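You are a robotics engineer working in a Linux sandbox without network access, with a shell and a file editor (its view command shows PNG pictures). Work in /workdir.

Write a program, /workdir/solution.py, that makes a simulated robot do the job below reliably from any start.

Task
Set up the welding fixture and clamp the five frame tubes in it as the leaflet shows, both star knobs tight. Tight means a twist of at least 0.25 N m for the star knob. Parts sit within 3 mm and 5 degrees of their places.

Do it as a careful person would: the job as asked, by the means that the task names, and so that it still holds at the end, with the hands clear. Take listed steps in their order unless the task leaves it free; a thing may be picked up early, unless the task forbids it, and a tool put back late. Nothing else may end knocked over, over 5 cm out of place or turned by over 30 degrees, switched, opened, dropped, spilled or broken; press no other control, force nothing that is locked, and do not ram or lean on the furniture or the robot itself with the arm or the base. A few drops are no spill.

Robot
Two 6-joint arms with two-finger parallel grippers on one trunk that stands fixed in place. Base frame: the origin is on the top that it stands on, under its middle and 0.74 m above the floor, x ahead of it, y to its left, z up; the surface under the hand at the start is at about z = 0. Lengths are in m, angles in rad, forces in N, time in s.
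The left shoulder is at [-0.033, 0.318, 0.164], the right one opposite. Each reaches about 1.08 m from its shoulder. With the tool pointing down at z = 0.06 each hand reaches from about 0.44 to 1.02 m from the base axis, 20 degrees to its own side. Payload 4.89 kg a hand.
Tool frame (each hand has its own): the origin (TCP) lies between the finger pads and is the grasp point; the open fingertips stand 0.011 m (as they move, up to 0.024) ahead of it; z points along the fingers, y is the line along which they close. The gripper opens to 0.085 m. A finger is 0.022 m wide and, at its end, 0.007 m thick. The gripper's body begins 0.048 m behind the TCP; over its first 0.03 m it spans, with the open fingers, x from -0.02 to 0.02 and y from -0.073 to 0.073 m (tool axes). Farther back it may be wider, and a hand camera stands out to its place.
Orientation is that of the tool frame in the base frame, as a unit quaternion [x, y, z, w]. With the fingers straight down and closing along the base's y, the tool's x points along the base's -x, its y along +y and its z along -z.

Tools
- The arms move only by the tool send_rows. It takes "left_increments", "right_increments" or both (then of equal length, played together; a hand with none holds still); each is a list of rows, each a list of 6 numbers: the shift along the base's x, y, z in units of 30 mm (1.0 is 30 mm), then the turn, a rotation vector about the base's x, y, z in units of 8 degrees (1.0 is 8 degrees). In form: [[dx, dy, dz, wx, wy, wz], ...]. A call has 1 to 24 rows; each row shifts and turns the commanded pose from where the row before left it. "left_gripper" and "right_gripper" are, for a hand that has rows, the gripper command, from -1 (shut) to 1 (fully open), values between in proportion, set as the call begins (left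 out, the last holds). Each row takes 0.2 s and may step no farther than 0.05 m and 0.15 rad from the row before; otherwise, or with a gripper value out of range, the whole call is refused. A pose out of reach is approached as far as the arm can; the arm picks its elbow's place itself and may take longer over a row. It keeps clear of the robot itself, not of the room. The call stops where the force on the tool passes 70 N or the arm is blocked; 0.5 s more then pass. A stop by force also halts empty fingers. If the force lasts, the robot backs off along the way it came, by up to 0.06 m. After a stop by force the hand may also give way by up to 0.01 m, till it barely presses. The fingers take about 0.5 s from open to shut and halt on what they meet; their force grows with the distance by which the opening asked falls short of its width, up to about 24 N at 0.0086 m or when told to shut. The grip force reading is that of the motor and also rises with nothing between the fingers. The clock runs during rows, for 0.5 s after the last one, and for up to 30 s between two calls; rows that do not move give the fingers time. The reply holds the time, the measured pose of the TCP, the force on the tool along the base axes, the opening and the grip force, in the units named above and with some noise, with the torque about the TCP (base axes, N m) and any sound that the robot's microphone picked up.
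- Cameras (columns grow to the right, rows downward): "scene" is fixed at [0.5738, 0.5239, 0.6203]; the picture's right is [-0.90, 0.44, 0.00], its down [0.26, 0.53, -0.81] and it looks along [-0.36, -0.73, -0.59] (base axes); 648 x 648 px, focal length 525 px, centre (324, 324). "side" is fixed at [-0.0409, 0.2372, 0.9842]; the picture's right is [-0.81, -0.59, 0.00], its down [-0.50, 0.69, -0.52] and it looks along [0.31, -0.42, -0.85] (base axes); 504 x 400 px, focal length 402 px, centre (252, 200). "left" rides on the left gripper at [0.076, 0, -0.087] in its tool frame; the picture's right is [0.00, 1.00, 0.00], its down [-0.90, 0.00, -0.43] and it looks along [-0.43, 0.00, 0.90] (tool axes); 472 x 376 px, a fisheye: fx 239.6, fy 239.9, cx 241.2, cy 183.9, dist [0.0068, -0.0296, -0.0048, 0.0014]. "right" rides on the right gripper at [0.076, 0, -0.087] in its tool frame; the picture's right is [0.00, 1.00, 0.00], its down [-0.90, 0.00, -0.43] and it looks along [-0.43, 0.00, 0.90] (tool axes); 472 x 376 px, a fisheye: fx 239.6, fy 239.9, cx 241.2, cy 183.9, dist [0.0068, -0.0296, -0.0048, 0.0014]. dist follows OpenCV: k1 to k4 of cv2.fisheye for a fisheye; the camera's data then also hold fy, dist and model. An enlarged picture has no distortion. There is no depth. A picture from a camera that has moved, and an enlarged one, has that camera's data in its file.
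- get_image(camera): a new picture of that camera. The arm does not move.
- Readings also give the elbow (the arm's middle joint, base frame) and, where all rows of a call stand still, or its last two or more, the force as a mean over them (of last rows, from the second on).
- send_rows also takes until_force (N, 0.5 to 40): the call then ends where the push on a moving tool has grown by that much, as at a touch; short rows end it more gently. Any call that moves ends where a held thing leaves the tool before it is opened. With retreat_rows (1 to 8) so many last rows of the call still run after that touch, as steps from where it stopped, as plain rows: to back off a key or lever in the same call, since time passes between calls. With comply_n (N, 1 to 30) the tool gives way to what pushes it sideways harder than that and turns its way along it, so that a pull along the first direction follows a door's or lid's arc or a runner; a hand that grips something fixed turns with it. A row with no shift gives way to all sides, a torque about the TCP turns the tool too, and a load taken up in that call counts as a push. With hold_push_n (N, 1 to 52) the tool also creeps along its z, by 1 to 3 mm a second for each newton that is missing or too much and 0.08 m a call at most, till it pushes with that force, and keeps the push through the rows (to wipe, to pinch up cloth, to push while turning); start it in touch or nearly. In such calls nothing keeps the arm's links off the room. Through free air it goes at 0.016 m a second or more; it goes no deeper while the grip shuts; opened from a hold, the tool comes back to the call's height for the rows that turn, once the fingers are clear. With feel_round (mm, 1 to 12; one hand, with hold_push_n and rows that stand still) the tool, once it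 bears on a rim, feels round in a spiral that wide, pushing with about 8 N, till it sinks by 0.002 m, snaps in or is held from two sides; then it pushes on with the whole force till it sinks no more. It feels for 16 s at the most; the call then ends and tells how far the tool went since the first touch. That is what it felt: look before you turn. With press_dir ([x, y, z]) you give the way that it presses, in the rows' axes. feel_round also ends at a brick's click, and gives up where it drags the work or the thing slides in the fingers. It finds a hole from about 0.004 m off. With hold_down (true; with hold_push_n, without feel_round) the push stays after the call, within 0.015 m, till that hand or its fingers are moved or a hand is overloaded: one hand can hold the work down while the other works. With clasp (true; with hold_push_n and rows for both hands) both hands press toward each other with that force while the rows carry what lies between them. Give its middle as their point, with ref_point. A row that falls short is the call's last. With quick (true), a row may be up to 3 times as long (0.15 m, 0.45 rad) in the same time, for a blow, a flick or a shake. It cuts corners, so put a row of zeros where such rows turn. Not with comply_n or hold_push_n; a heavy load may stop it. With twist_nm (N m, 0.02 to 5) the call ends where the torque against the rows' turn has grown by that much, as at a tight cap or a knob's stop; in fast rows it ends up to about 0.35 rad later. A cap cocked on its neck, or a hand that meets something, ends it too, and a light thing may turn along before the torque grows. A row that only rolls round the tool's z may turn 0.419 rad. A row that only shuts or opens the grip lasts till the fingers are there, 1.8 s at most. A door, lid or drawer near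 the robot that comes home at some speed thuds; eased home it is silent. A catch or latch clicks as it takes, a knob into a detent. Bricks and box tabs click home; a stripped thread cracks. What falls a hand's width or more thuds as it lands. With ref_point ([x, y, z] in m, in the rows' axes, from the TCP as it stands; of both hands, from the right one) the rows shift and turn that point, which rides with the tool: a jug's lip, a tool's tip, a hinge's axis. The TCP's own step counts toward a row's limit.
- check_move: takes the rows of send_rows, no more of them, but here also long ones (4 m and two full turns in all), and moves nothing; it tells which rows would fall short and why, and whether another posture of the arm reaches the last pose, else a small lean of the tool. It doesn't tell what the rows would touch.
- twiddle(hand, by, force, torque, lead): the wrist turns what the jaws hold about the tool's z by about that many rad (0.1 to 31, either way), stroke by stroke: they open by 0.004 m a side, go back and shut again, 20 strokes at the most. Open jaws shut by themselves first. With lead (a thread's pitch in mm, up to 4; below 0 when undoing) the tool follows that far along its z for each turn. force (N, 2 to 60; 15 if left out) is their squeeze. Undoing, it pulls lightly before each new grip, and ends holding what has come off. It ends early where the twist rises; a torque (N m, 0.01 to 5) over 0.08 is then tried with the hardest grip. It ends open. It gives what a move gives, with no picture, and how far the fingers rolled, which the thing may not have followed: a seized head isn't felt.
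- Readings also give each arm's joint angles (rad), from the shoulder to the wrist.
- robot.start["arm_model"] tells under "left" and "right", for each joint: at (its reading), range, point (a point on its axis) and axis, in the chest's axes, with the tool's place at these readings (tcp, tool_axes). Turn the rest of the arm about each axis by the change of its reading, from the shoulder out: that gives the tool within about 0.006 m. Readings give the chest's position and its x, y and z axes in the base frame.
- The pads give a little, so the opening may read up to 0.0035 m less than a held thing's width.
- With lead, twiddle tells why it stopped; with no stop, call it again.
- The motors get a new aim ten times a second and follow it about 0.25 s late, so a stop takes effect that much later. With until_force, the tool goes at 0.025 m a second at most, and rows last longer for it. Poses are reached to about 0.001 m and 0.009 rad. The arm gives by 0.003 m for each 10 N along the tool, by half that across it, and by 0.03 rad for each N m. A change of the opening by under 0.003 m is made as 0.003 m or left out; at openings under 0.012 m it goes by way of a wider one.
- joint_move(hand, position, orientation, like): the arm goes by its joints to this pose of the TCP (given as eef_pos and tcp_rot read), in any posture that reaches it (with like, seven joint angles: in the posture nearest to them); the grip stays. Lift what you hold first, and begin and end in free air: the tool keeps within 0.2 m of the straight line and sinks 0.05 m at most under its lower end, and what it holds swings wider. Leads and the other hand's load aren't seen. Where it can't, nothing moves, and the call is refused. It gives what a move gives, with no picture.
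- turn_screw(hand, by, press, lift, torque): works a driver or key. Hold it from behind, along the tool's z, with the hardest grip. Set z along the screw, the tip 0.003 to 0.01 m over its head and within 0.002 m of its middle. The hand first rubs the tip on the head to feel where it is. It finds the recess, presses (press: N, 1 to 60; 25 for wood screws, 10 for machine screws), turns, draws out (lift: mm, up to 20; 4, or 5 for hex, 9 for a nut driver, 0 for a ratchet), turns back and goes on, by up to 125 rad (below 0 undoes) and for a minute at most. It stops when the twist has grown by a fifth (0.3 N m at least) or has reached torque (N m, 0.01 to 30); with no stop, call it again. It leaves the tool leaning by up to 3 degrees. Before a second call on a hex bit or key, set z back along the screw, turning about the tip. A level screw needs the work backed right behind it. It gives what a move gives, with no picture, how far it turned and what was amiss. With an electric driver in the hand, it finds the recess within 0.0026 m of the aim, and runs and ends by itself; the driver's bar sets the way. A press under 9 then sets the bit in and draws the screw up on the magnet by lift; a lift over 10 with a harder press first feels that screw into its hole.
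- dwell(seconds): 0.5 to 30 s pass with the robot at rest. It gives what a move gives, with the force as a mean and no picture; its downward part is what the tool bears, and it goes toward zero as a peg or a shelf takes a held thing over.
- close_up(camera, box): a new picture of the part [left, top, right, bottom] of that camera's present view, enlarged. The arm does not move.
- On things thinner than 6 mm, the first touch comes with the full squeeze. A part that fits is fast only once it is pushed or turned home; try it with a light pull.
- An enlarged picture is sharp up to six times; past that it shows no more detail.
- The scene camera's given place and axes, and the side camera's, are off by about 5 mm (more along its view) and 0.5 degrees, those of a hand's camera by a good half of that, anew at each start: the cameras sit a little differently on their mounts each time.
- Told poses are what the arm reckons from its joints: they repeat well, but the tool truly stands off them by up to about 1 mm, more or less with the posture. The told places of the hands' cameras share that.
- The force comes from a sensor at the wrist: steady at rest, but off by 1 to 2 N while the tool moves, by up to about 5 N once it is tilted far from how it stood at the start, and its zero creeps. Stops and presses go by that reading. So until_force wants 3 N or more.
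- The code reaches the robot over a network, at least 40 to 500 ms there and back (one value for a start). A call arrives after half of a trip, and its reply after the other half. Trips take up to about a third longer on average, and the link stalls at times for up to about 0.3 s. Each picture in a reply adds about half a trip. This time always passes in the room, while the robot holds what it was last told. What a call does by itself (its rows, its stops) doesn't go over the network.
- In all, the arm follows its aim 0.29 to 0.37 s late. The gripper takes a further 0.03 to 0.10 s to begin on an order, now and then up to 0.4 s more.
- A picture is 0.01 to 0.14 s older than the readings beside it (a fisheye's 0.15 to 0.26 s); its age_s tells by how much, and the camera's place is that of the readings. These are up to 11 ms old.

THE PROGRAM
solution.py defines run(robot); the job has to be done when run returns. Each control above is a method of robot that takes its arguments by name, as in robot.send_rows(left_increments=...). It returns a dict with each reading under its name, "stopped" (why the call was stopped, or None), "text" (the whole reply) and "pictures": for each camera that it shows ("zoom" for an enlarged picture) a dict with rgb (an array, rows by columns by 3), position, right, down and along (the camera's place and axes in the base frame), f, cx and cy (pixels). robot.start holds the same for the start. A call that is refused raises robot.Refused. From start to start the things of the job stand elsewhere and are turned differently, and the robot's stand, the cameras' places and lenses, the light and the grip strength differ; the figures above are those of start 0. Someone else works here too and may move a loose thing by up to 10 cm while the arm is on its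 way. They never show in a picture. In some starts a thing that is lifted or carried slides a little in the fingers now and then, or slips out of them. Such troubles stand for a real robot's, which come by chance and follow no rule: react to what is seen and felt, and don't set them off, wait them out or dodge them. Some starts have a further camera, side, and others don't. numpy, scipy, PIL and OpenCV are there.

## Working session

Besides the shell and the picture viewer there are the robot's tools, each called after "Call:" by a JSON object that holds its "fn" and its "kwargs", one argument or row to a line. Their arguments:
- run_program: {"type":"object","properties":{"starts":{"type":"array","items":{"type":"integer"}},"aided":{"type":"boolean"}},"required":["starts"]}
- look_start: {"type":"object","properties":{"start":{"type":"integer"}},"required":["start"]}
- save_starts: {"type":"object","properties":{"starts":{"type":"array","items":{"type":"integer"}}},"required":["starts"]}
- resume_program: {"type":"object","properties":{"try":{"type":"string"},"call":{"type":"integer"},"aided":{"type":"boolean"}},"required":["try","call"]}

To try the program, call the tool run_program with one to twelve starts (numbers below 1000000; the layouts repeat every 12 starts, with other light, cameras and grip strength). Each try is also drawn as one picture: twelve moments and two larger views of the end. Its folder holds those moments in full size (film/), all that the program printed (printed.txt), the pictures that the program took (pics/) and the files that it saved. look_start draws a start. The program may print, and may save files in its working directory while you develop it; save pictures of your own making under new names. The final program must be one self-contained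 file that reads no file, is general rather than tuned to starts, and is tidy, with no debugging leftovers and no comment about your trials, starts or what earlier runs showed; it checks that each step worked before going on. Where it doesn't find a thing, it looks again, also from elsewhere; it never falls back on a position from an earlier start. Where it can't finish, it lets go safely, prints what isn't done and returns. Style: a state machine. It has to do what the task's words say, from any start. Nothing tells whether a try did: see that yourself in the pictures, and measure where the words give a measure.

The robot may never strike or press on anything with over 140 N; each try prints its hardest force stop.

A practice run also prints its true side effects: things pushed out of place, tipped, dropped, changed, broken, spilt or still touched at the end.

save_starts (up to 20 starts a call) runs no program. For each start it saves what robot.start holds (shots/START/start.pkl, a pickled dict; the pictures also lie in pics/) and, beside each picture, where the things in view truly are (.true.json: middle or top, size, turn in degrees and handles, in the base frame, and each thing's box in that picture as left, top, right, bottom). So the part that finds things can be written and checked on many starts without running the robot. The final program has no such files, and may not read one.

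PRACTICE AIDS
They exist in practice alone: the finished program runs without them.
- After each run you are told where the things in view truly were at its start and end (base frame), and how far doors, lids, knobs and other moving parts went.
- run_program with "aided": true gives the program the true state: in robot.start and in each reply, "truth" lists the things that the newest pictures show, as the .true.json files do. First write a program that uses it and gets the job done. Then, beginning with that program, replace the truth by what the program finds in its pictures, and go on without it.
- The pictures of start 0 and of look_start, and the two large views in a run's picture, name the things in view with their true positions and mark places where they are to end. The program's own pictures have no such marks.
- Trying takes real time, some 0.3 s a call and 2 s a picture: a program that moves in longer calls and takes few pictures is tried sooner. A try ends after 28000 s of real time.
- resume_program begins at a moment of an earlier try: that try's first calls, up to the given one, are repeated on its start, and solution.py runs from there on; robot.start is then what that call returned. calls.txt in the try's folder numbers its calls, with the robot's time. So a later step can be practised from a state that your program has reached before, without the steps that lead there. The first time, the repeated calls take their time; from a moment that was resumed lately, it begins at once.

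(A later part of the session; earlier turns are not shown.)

```bash
cd /workdir && cat dev/base1.py dev/cam.py dev/meas.py dev/cal1.py dev/mont.py dev/showlog.py dev/test_kin.py; cat solution.py; ls shots/0 shots/0/pics start0/pics
```

```text
import numpy as np, time, pickle
from scipy.spatial.transform import Rotation as Rot
from PIL import Image

DOWN = Rot.from_quat([0,1,0,0])
def pose(yaw=0., pitch=0.):
    # yaw about base z; pitch tips the fingers away from the camera side
    return Rot.from_euler('z', yaw, degrees=True)*Rot.from_euler('y', -pitch, degrees=True)*DOWN

class B:
    def __init__(s, robot):
        s.r = robot; s.last = robot.start
        s.cmd = {h:(np.array(s.last[h+'_eef_pos']), Rot.from_quat(s.last[h+'_tcp_rot'])) for h in ('left','right')}
    def sync(s,h):
        s.cmd[h]=(np.array(s.last[h+'_eef_pos']), Rot.from_quat(s.last[h+'_tcp_rot']))
    def go(s,h,p=None,R=None,step=0.04,astep=0.13,grip=None,**kw):
        s.sync(h)
        p0,R0=s.cmd[h]
        p=p0 if p is None else np.array(p,float); R=R0 if R is None else R
        rv=(R*R0.inv()).as_rotvec()
        n=int(max(1,np.ceil(np.linalg.norm(p-p0)/step),np.ceil(np.linalg.norm(rv)/astep)))
        row=list((p-p0)/n/0.03)+list(np.degrees(rv)/n/8)
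        rows=[[float(x) for x in row]]*n
        while rows:
            a={h+'_increments':rows[:24]}; rows=rows[24:]
            if grip is not None: a[h+'_gripper']=grip
            s.last=s.r.send_rows(**a,**kw)
            if s.last['stopped']: print('STOP',s.last['stopped']); break
        s.cmd[h]=(p,R)
        pass
        return s.last
import numpy as np, json
def project(c, P):
    P=np.atleast_2d(P)-np.array(c['position'])
    x=P@np.array(c['right']); y=P@np.array(c['down']); z=P@np.array(c['along'])
    if c.get('model')=='fisheye':
        r=np.hypot(x,y); t=np.arctan2(r,z); k=c['dist']
        td=t*(1+k[0]*t**2+k[1]*t**4+k[2]*t**6+k[3]*t**8)
        s=td/np.maximum(r,1e-9)
        return np.c_[c['cx']+c['f']*x*s, c['cy']+c['fy']*y*s]
    return np.c_[c['cx']+c['f']*x/z, c['cy']+c['f']*y/z]
LOG=[]
def shot(b,h,box=None,tag=''):
    r=b.r.get_image(camera=h) if box is None else b.r.close_up(camera=h,box=box)
    p=list(r['pictures'].values())[0]
    LOG.append(dict(tag=tag,h=h,pic=p,state={k:v for k,v in b.last.items() if k not in('text','truth','pictures')}))
    return p
def W(w): return w/0.085*2-1
def rep(b,h,tag):
    r=b.last=b.r.dwell(seconds=0.6)
    print(tag,r[h+'_eef_pos'],r[h+'_tcp_rot'],'F',r[h+'_mean force'],'T',r[h+'_torque'],'w',r[h+'_width'],r[h+'_finger_force'])
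def raw(b,h,rows,**kw):
    b.last=b.r.send_rows(**{h+'_increments':[[x/0.03 for x in r[:3]]+[np.degrees(x)/8 for x in r[3:]] for r in rows]},**kw)
    return b.last
import numpy as np, json
def project(c, P):
    P=np.atleast_2d(P)-np.array(c['position'])
    x=P@np.array(c['right']); y=P@np.array(c['down']); z=P@np.array(c['along'])
    if c.get('model')=='fisheye':
        r=np.hypot(x,y); t=np.arctan2(r,z); k=c['dist']
        td=t*(1+k[0]*t**2+k[1]*t**4+k[2]*t**6+k[3]*t**8)
        s=td/np.maximum(r,1e-9)
        return np.c_[c['cx']+c['f']*x*s, c['cy']+c['fy']*y*s]
    return np.c_[c['cx']+c['f']*x/z, c['cy']+c['f']*y/z]
import pickle,sys,numpy as np,cv2
from scipy.spatial.transform import Rotation as Rot
def Rc(c): return np.array([c['right'],c['down'],c['along']]).T
def fix(c,x):
    return c['position']+Rc(c)@x[:3], Rc(c)@Rot.from_rotvec(x[3:6]).as_matrix()
def ray(c,uv,x=np.zeros(6)):
    p,R=fix(c,x)
    a=(uv[0]-c['cx'])/c['f']; b=(uv[1]-c['cy'])/c.get('fy',c['f'])
    if c.get('model')=='fisheye':
        td=np.hypot(a,b); t=td; k=c['dist']
        for _ in range(20): t=td/(1+k[0]*t**2+k[1]*t**4+k[2]*t**6+k[3]*t**8)
        d=np.array([a/td*np.sin(t),b/td*np.sin(t),np.cos(t)])
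    else: d=np.array([a,b,1.])
    return p,R@d/np.linalg.norm(d)
def hit(c,uv,ax,val,x=np.zeros(6)):
    p,d=ray(c,uv,x); return p+d*(val-p[ax])/d[ax]
def tri(obs):
    A=np.zeros((3,3));b=np.zeros(3)
    for o in obs:
        p,d=ray(*o); M=np.eye(3)-np.outer(d,d); A+=M;b+=M@p
    return np.linalg.solve(A,b)
import pickle,sys,numpy as np,cv2
sys.path.insert(0,'dev')
from cam import *
from scipy.spatial.transform import Rotation as Rot
from scipy.optimize import least_squares
L=pickle.load(open('runs/007_start3/log1.pkl','rb'))
P=[l for l in L if l['tag']=='plate']
G=np.array([[x,y,0] for x in np.arange(-2,3)*.05 for y in (np.arange(8)-3.5)*.05 if not(x==0 and abs(abs(y)-.075)<1e-6)])
def Rc(c): return np.array([c['right'],c['down'],c['along']]).T
obs=[]
ims=[]
for k,l in enumerate(P):
    c=l['pic']; g=cv2.cvtColor(c['rgb'],cv2.COLOR_RGB2GRAY).astype(np.float32)
    s=l['state']; Rt=Rot.from_quat(s['right_tcp_rot']).as_matrix()
    print('mount',np.round(Rt.T@(c['position']-np.array(s['right_eef_pos'])),4),np.round(Rot.from_matrix(Rt.T@Rc(c)).as_rotvec(),4),c['f'],c['cx'],c['cy'])
    ims.append(c['rgb'])
cv2.imwrite('v/a.png',np.vstack([np.hstack(ims[:4]),np.hstack(ims[4:])])[:,:,::-1])
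def proj(c,x,W):
    R=Rc(c)@Rot.from_rotvec(x[3:6]).as_matrix(); p=c['position']+Rc(c)@x[:3]
    q=(W-p)@R
    return np.c_[c['cx']+c['f']*x[6]*q[:,0]/q[:,2],c['cy']+c['f']*x[6]*q[:,1]/q[:,2]]
from scipy.ndimage import map_coordinates
def plate(x,G): return Rot.from_euler('z',x[3]).apply(G*x[4])+x[:3]
x=np.array([0,0,0,0,0,0,1., 0.40,-0.04,0.04,0,1,0.008])
ang=np.arange(24)*np.pi/12; D=np.c_[np.cos(ang),np.sin(ang),0*ang]
for it,rng in enumerate((0.007,0.006,0.004,0.003,0.002)):
    obs=[]
    for k,l in enumerate(P):
        c=l['pic']; g=cv2.cvtColor(c['rgb'],cv2.COLOR_RGB2GRAY).astype(np.float32)
        for j,h in enumerate(plate(x[7:],G)):
            rr=np.linspace(-rng,rng,41)+x[12]
            W=h+D[:,None,:]*rr[None,:,None]
            uv=proj(c,x,W.reshape(-1,3))
            if uv.min()<3 or uv.max()>468: continue
            v=map_coordinates(g,uv[:,::-1].T,order=1).reshape(24,41)
            d=np.gradient(v,axis=1); i=d[:,1:-1].argmax(1)+1
            if np.percentile(v[:,-1],10)<50 or np.median(d.max(1))<1.5: continue
            for a in range(24):
                w=np.clip(d[a]-0.5*d[a,i[a]],0,None); t=(w*np.arange(41)).sum()/max(w.sum(),1e-6)
                q=uv.reshape(24,41,2)[a]; obs.append((k,j,a,*(q[0]+(q[-1]-q[0])*t/40)))
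    obs=np.array(obs); K=obs[:,0].astype(int);J=obs[:,1].astype(int);A=obs[:,2].astype(int)
    def res(x):
        out=np.zeros(len(obs)); H=plate(x[7:],G)
        for k,l in enumerate(P):
            m=K==k; c=l['pic']
            R=Rc(c)@Rot.from_rotvec(x[3:6]).as_matrix(); p=c['position']+Rc(c)@x[:3]
            d=np.c_[(obs[m,3]-c['cx'])/c['f']/x[6],(obs[m,4]-c['cy'])/c['f']/x[6],np.ones(m.sum())]@R.T
            W=p+d*((x[9]-p[2])/d[:,2])[:,None]
            out[m]=np.linalg.norm(W-H[J[m]],axis=1)-x[12]
        return out*1000
    r=least_squares(res,x,loss='soft_l1',f_scale=0.3,x_scale=1e-3); x=r.x
    print(len(obs),np.round(x,5),'med',np.median(np.abs(r.fun)))
for k in range(len(P)):
    m=K==k; d=D[A[m],:2]; e=r.fun[m]; ok=np.abs(e)<1
    print(k,m.sum()//24,np.round(np.linalg.lstsq(np.c_[d,np.ones(len(d))][ok],e[ok],rcond=None)[0],3),np.median(np.abs(e)).round(3))
np.save('dev/cal3r.npy',x)
import sys
from PIL import Image
out=sys.argv[1]; cols=int(sys.argv[2]); fs=sys.argv[3:]
sc=1.0
if fs[0].startswith('x'): sc=float(fs[0][1:]); fs=fs[1:]
ims=[Image.open(f).convert('RGB') for f in fs]
if sc!=1: ims=[i.resize((int(i.width*sc),int(i.height*sc)),Image.LANCZOS) for i in ims]
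w=max(i.width for i in ims); h=max(i.height for i in ims)
M=Image.new('RGB',(w*cols,h*((len(ims)+cols-1)//cols)))
for j,i in enumerate(ims): M.paste(i,((j%cols)*w,(j//cols)*h))
M.save(out)
import pickle,sys
from PIL import Image, ImageDraw
L=pickle.load(open(sys.argv[1],'rb')); cols=int(sys.argv[3]); 
sel=[l for l in L if any(l['tag'].startswith(t) for t in sys.argv[4:])]
M=Image.new('RGB',(472*cols,472*((len(sel)+cols-1)//cols)))
for j,l in enumerate(sel):
    im=Image.fromarray(l['pic']['rgb']); ImageDraw.Draw(im).text((3,3),l['tag'],fill=(255,255,0))
    M.paste(im,((j%cols)*472,(j//cols)*472))
M.save(sys.argv[2])
import pickle,glob
exec(''.join(open(f).read() for f in ('src/10_head.py','src/20_things.py','src/30_arm.py')))
np.set_printoptions(precision=4,suppress=True)
d=pickle.load(open('shots/3/start.pkl','rb'))
arms={h:Arm(d['arm_model'][h],d['chest position']) for h in HANDS}
for l in pickle.load(open('runs/007_start3/log1.pkl','rb'))[::2]:
    s=l['state']
    for h in HANDS:
        q=np.array(s[h+'_joint angles'])[Arm.JOINTS]
        T=frame(s[h+'_eef_pos'],Rotation.from_quat(s[h+'_tcp_rot']).as_matrix())
        P,_=arms[h].forward(q); q2,ok=arms[h].solve(T)
        print(h[0],np.round(np.r_[difference(P[0],T)]*1000,1),np.abs(q2-q).max().round(4),ok,end=' | ')
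    print()
for k in KINDS: print(k.name,len(k.skin),k.size)
p=BLOCK.resting(BLOCK.rests[0],0,0,0,0); print([apply(p,q.corners())[:,2].min().round(4) for q in BLOCK.body+BLOCK.pegs])
import numpy as np, time, pickle
from scipy.spatial.transform import Rotation as Rot
from PIL import Image

DOWN = Rot.from_quat([0,1,0,0])
def pose(yaw=0., pitch=0.):
    # yaw about base z; pitch tips the fingers away from the camera side
    return Rot.from_euler('z', yaw, degrees=True)*Rot.from_euler('y', -pitch, degrees=True)*DOWN

class B:
    def __init__(s, robot):
        s.r = robot; s.last = robot.start
        s.cmd = {h:(np.array(s.last[h+'_eef_pos']), Rot.from_quat(s.last[h+'_tcp_rot'])) for h in ('left','right')}
    def sync(s,h):
        s.cmd[h]=(np.array(s.last[h+'_eef_pos']), Rot.from_quat(s.last[h+'_tcp_rot']))
    def go(s,h,p=None,R=None,step=0.04,astep=0.13,grip=None,**kw):
        s.sync(h)
        p0,R0=s.cmd[h]
        p=p0 if p is None else np.array(p,float); R=R0 if R is None else R
        rv=(R*R0.inv()).as_rotvec()
        n=int(max(1,np.ceil(np.linalg.norm(p-p0)/step),np.ceil(np.linalg.norm(rv)/astep)))
        row=list((p-p0)/n/0.03)+list(np.degrees(rv)/n/8)
        rows=[[float(x) for x in row]]*n
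        while rows:
            a={h+'_increments':rows[:24]}; rows=rows[24:]
            if grip is not None: a[h+'_gripper']=grip
            s.last=s.r.send_rows(**a,**kw)
            if s.last['stopped']: print('STOP',s.last['stopped']); break
        s.cmd[h]=(p,R)
        pass
        return s.last
import numpy as np, json
def project(c, P):
    P=np.atleast_2d(P)-np.array(c['position'])
    x=P@np.array(c['right']); y=P@np.array(c['down']); z=P@np.array(c['along'])
    if c.get('model')=='fisheye':
        r=np.hypot(x,y); t=np.arctan2(r,z); k=c['dist']
        td=t*(1+k[0]*t**2+k[1]*t**4+k[2]*t**6+k[3]*t**8)
        s=td/np.maximum(r,1e-9)
        return np.c_[c['cx']+c['f']*x*s, c['cy']+c['fy']*y*s]
    return np.c_[c['cx']+c['f']*x/z, c['cy']+c['f']*y/z]
LOG=[]
def shot(b,h,box=None,tag=''):
    r=b.r.get_image(camera=h) if box is None else b.r.close_up(camera=h,box=box)
    p=list(r['pictures'].values())[0]
    LOG.append(dict(tag=tag,h=h,pic=p,state={k:v for k,v in b.last.items() if k not in('text','truth','pictures')}))
    return p
def W(w): return w/0.085*2-1
def rep(b,h,tag):
    r=b.last=b.r.dwell(seconds=0.6)
    print(tag,r[h+'_eef_pos'],r[h+'_tcp_rot'],'F',r[h+'_mean force'],'T',r[h+'_torque'],'w',r[h+'_width'],r[h+'_finger_force'])
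def raw(b,h,rows,**kw):
    b.last=b.r.send_rows(**{h+'_increments':[[x/0.03 for x in r[:3]]+[np.degrees(x)/8 for x in r[3:]] for r in rows]},**kw)
    return b.last
def show(b,tag,yaws=(0,90)):
    b.go('right',[b.last['right_eef_pos'][0],b.last['right_eef_pos'][1],0.2])
    for y in yaws:
        b.go('right',[0.40,-0.05,0.22],pose(y,0)); rep(b,'right',tag+' held')
        shot(b,'left',[201,124,281,204],tag+' side%d'%y)
    shot(b,'right',[161,130,321,290],tag+' own')
    b.go('right',[0.40,-0.05,0.22],Rot.from_euler('x',60,degrees=True)*pose(0,0))
    shot(b,'left',[201,144,281,224],tag+' under')
    b.go('right',[0.40,-0.05,0.22],pose(0,0))
def take(b,tag,p,yaw,w):
    b.go('right',[p[0],p[1],0.2],pose(yaw,0),grip=W(w+0.02))
    b.go('right',[p[0],p[1],p[2]+0.06]); rep(b,'right',tag+' empty'); shot(b,'right',[161,100,321,260],tag+' pre')
    b.go('right',p,step=0.01)
    b.go('right',grip=-1); rep(b,'right',tag+' shut')
def run(robot):
    b=B(robot)
    b.go('left',[0.40,0.45,0.3],pose(-90,0))
    take(b,'pin',[0.159,0.115,0.055],0,0.024)
    b.go('right',[0.159,0.115,0.2]); b.go('right',[0.4,-0.05,0.22])
    b.go('left',[0.40,0.17,0.25],pose(-90,64.5))
    show(b,'pin')
    b.go('right',[0.405,-0.165,0.15],pose(90,0)); b.go('right',[0.4062,-0.165,0.105]); shot(b,'right',[161,100,321,260],'pin over')
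    b.go('right',[0.4062,-0.165,0.07],step=0.004,until_force=10); rep(b,'right','pin in')
    b.go('right',grip=W(0.044)); b.go('right',[0.405,-0.165,0.2])
    take(b,'knob',[0.3428,-0.465,0.035],0,0.044)
    show(b,'knob')
    b.go('right',[0.405,-0.115,0.15]); b.go('right',[0.405,-0.115,0.135]); shot(b,'right',[161,100,321,260],'knob over')
    b.go('right',[0.405,-0.115,0.11],step=0.004,until_force=6); rep(b,'right','knob on'); shot(b,'left',[201,50,281,130],'knob on')
    for k in range(2):
        r=b.last=robot.twiddle(hand='right',by=12.0,force=20,torque=0.35,lead=1.5)
        print([l for l in r['text'].split('\n') if not l.startswith(('left','chest'))]); print([k for k in r if not k.startswith(('left','chest'))])
        shot(b,'left',[201,50,281,130],'knob tw')
    pickle.dump(LOG,open('log1.pkl','wb'))
shots/0:
pics
start.pkl

shots/0/pics:
000_left.json
000_left.png
000_left.true.json
000_right.json
000_right.png
000_right.true.json
000_scene.json
000_scene.png
000_scene.true.json
000_side.json
000_side.png
000_side.true.json

start0/pics:
000_left.json
000_left.png
000_right.json
000_right.png
000_scene.json
000_scene.png
000_side.json
000_side.png
```

View /workdir/start0/pics/000_scene.png

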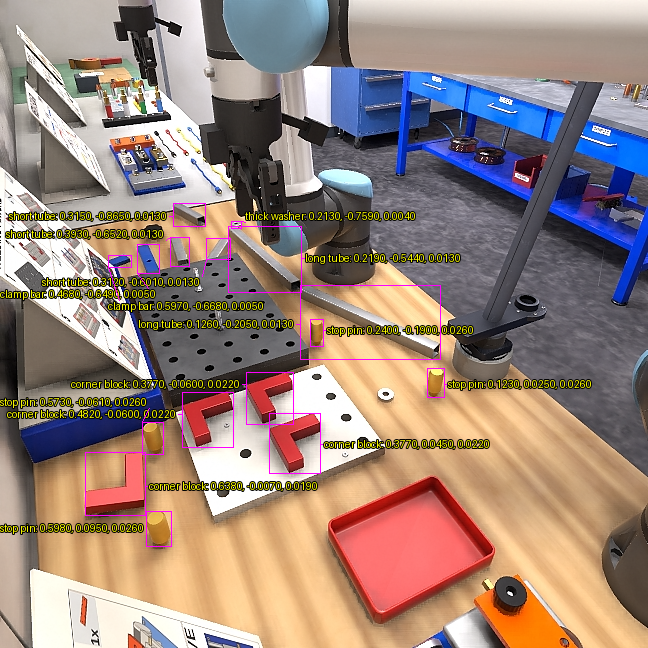

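View /workdir/v/m_scene0.png

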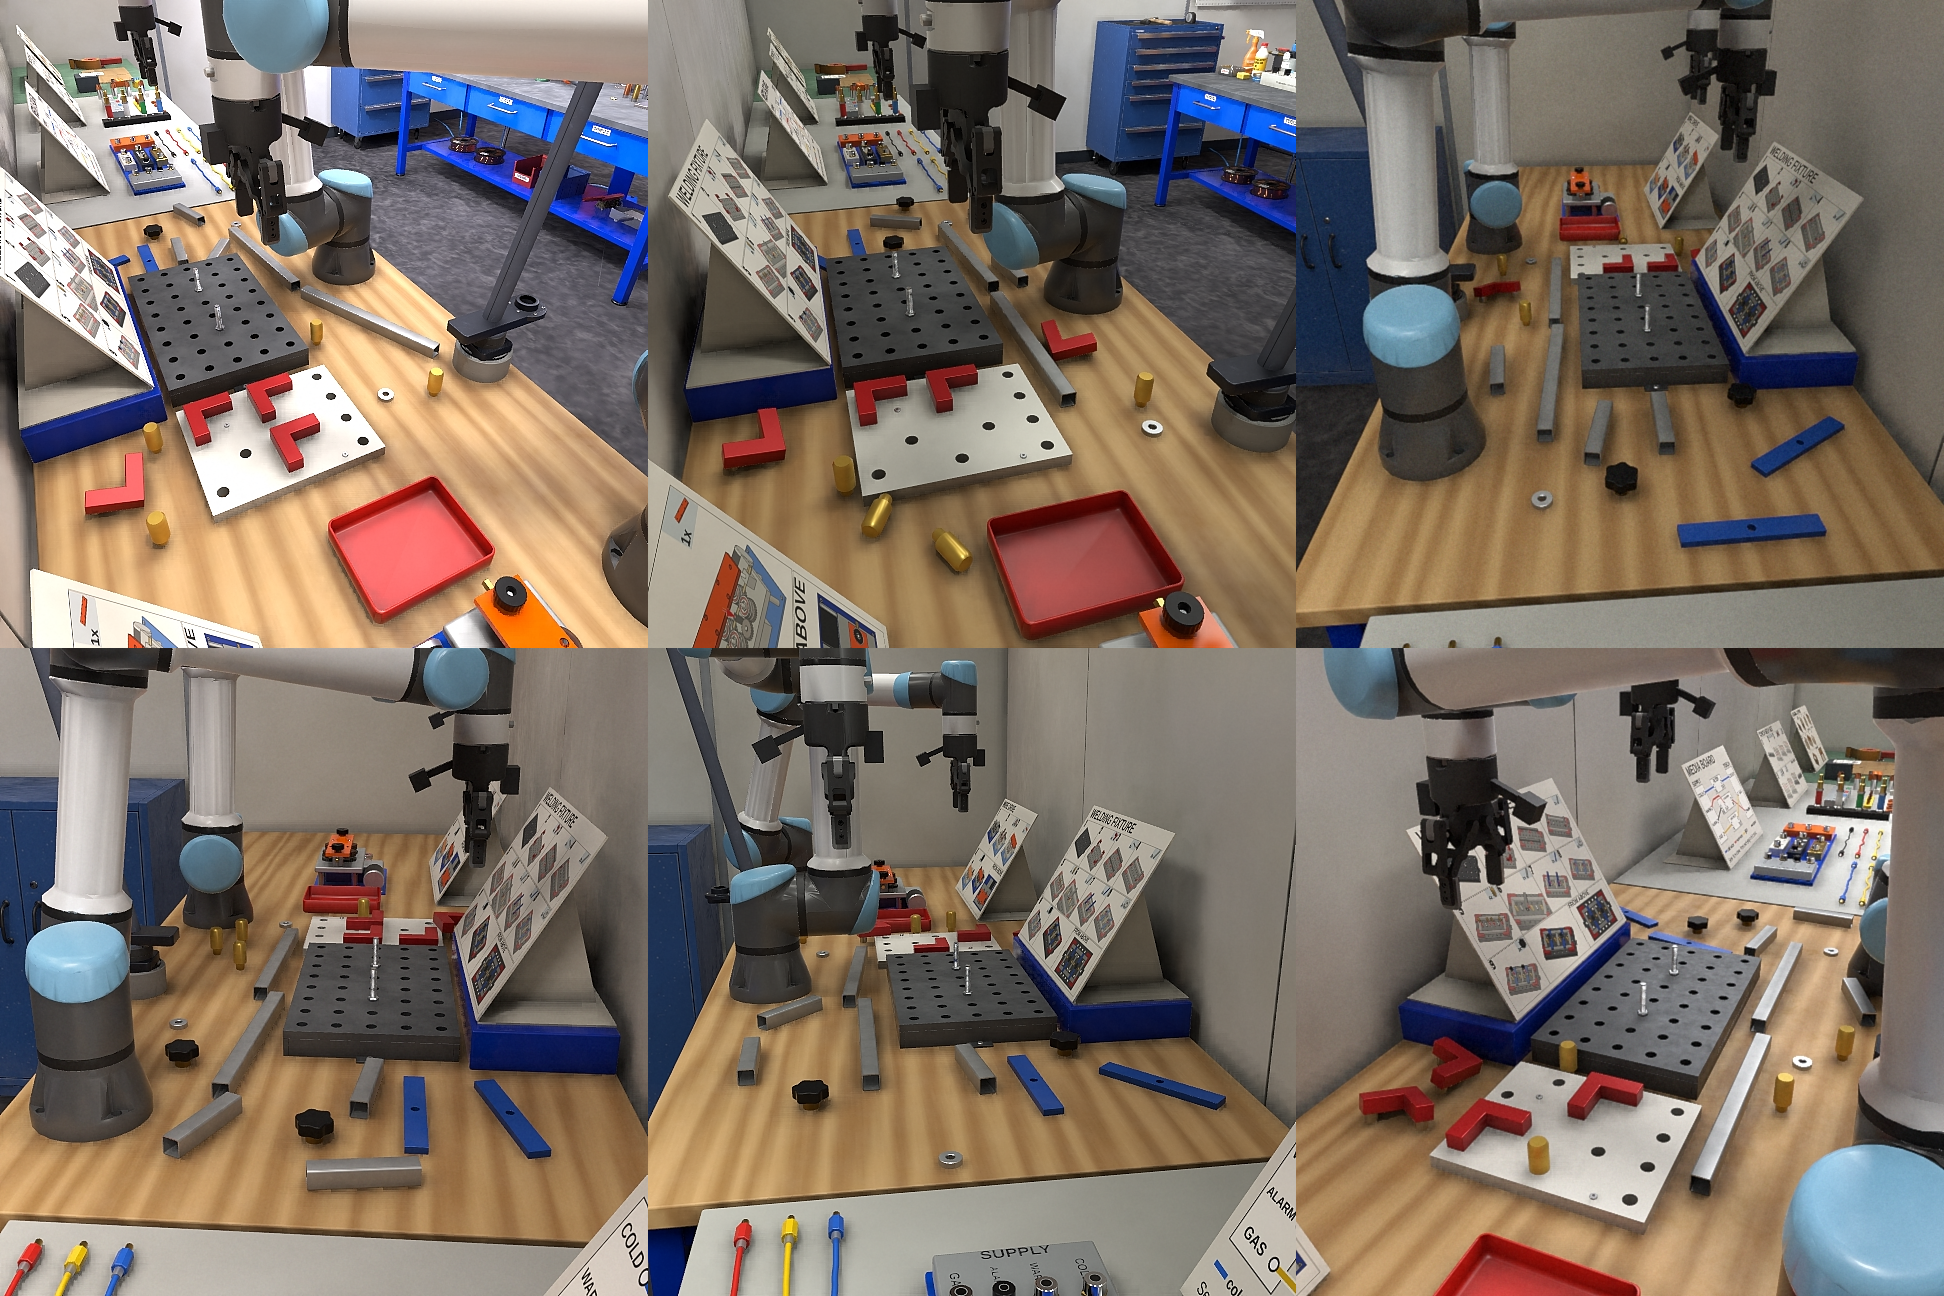

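```bash
cd /workdir && ls runs/*/pics | head -120; cat shots/3/pics/000_scene.true.json | head -80
```

```text
runs/002_start6/pics:
000_left.json
000_left.png
000_right.json
000_right.png
000_scene.json
000_scene.png
000_side.json
000_side.png
001_zoom.json
001_zoom.png
003_left.json
003_left.png
004_zoom.json
004_zoom.png
005_zoom.json
005_zoom.png

runs/003_start6/pics:
000_left.json
000_left.png
000_right.json
000_right.png
000_scene.json
000_scene.png
000_side.json
000_side.png
004_right.json
004_right.png
005_zoom.json
005_zoom.png
006_zoom.json
006_zoom.png
007_zoom.json
007_zoom.png
008_zoom.json
008_zoom.png
009_zoom.json
009_zoom.png
010_scene.json
010_scene.png

runs/004_start6/pics:
000_left.json
000_left.png
000_right.json
000_right.png
000_scene.json
000_scene.png
000_side.json
000_side.png
004_right.json
004_right.png
005_zoom.json
005_zoom.png
006_zoom.json
006_zoom.png
007_zoom.json
007_zoom.png
008_zoom.json
008_zoom.png
009_zoom.json
009_zoom.png
010_zoom.json
010_zoom.png
011_zoom.json
011_zoom.png
012_zoom.json
012_zoom.png
013_zoom.json
013_zoom.png
016_right.json
016_right.png
017_zoom.json
017_zoom.png

runs/005_start2/pics:
000_left.json
000_left.png
000_right.json
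000_right.png
000_scene.json
000_scene.png
000_side.json
000_side.png

runs/006_start6/pics:
000_left.json
000_left.png
000_right.json
000_right.png
000_scene.json
000_scene.png
000_side.json
000_side.png
002_left.json
002_left.png
003_zoom.json
003_zoom.png
004_zoom.json
004_zoom.png
008_left.json
008_left.png
009_zoom.json
009_zoom.png
010_zoom.json
010_zoom.png
015_right.json
015_right.png
016_zoom.json
016_zoom.png
017_zoom.json
017_zoom.png
021_right.json
021_right.png
022_zoom.json
022_zoom.png
023_zoom.json
023_zoom.png

{"time_s": 0.0, "things": [{"name": "corner block", "centre": [0.377, 0.345, 0.022], "size": [0.074, 0.074, 0.036], "yaw": -90.0, "tilt": 0, "foot_top_z": [0.004, 0.04], "box": [346, 262, 384, 283]}, {"name": "corner block", "centre": [0.377, 0.24, 0.022], "size": [0.074, 0.074, 0.036], "yaw": -90.0, "tilt": 0, "foot_top_z": [0.004, 0.04], "box": [343, 277, 383, 296]}, {"name": "corner block", "centre": [0.558, 0.35, 0.02], "size": [0.074, 0.074, 0.036], "yaw": 103.0, "tilt": 4, "foot_top_z": [-0.001, 0.041], "box": [433, 264, 465, 291]}, {"name": "corner block", "centre": [0.482, 0.24, 0.022], "size": [0.074, 0.074, 0.036], "yaw": -90.0, "tilt": 0, "foot_top_z": [0.004, 0.04], "box": [399, 279, 439, 298]}, {"name": "stop pin", "centre": [0.159, 0.115, 0.026], "size": [0.024, 0.024, 0.052], "yaw": -102.0, "tilt": 0, "foot_top_z": [0.0, 0.052], "box": [233, 293, 247, 323]}, {"name": "stop pin", "centre": [0.101, 0.195, 0.026], "size": [0.024, 0.024, 0.052], "yaw": -49.0, "tilt": 0, "foot_top_z": [0.0, 0.052], "box": [210, 279, 223, 307]}, {"name": "stop pin", "centre": [0.14, 0.252, 0.026], "size": [0.024, 0.024, 0.052], "yaw": 74.0, "tilt": 0, "foot_top_z": [0.0, 0.052], "box": [235, 270, 248, 295]}, {"name": "stop pin", "centre": [0.371, 0.421, 0.026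], "size": [0.024, 0.024, 0.052], "yaw": -128.0, "tilt": 0, "foot_top_z": [0.0, 0.052], "box": [358, 250, 369, 269]}, {"name": "long tube", "centre": [0.226, 0.13, 0.013], "size": [0.325, 0.025, 0.025], "yaw": -93.0, "tilt": 0, "foot_top_z": [0.0, 0.025], "box": [253, 280, 299, 353]}, {"name": "long tube", "centre": [0.231, -0.214, 0.013], "size": [0.325, 0.025, 0.025], "yaw": -96.0, "tilt": 0, "foot_top_z": [0.0, 0.025], "box": [211, 343, 285, 451]}, {"name": "short tube", "centre": [0.211, -0.46, 0.013], "size": [0.124, 0.025, 0.025], "yaw": -116.0, "tilt": 0, "foot_top_z": [0.0, 0.025], "box": [162, 444, 243, 511]}, {"name": "short tube", "centre": [0.404, -0.349, 0.013], "size": [0.124, 0.025, 0.025], "yaw": -98.0, "tilt": 0, "foot_top_z": [0.0, 0.025], "box": [349, 410, 384, 472]}, {"name": "short tube", "centre": [0.406, -0.551, 0.013], "size": [0.124, 0.025, 0.025], "yaw": 8.0, "tilt": 0, "foot_top_z": [0.0, 0.025], "box": [306, 508, 422, 542]}, {"name": "clamp bar", "centre": [0.466, -0.398, 0.005], "size": [0.18, 0.028, 0.01], "yaw": -90.0, "tilt": 0, "foot_top_z": [0.0, 0.01], "box": [403, 428, 429, 507]}, {"name": "thick washer", "centre": [0.106, -0.148, 0.004], "size": [0.028, 0.028, 0.008], "yaw": -152.0, "tilt": 0, "foot_top_z": [0.0, 0.008], "box": [169, 370, 188, 382]}, {"name": "clamp bar", "centre": [0.583, -0.398, 0.005], "size": [0.18, 0.028, 0.01], "yaw": -74.0, "tilt": 0, "foot_top_z": [0.0, 0.01], "box": [474, 431, 552, 511]}]}
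```

View /workdir/v/m_scene1.png

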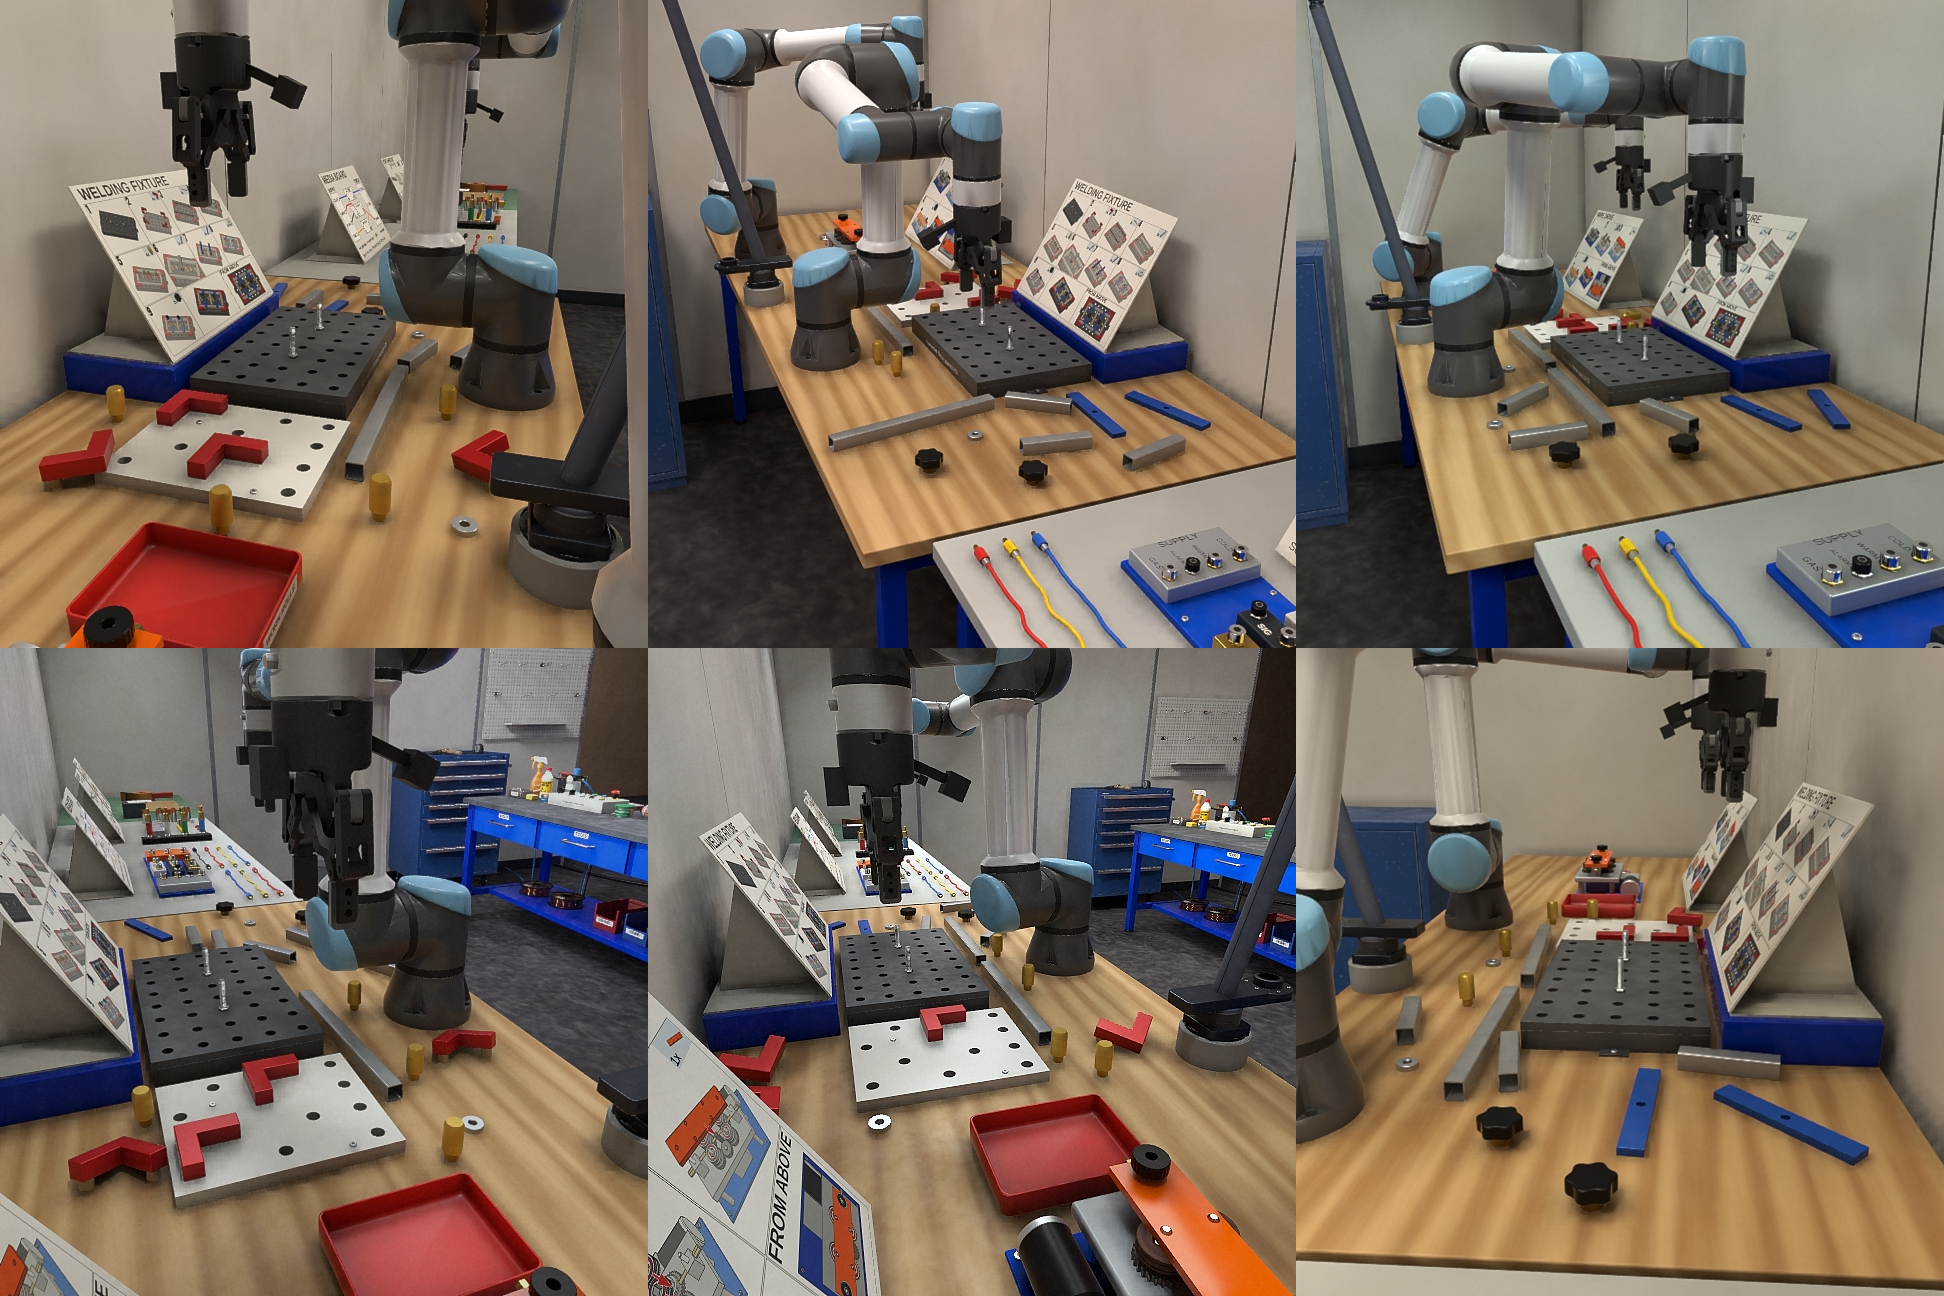

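```bash
cd /workdir && python dev/mont.py v/a.png 4 runs/004_start6/pics/00[5-9]_zoom.png runs/004_start6/pics/01[0-3]_zoom.png runs/004_start6/pics/017_zoom.png runs/003_start6/pics/00[5-6]_zoom.png
```

```text
(no output)
```

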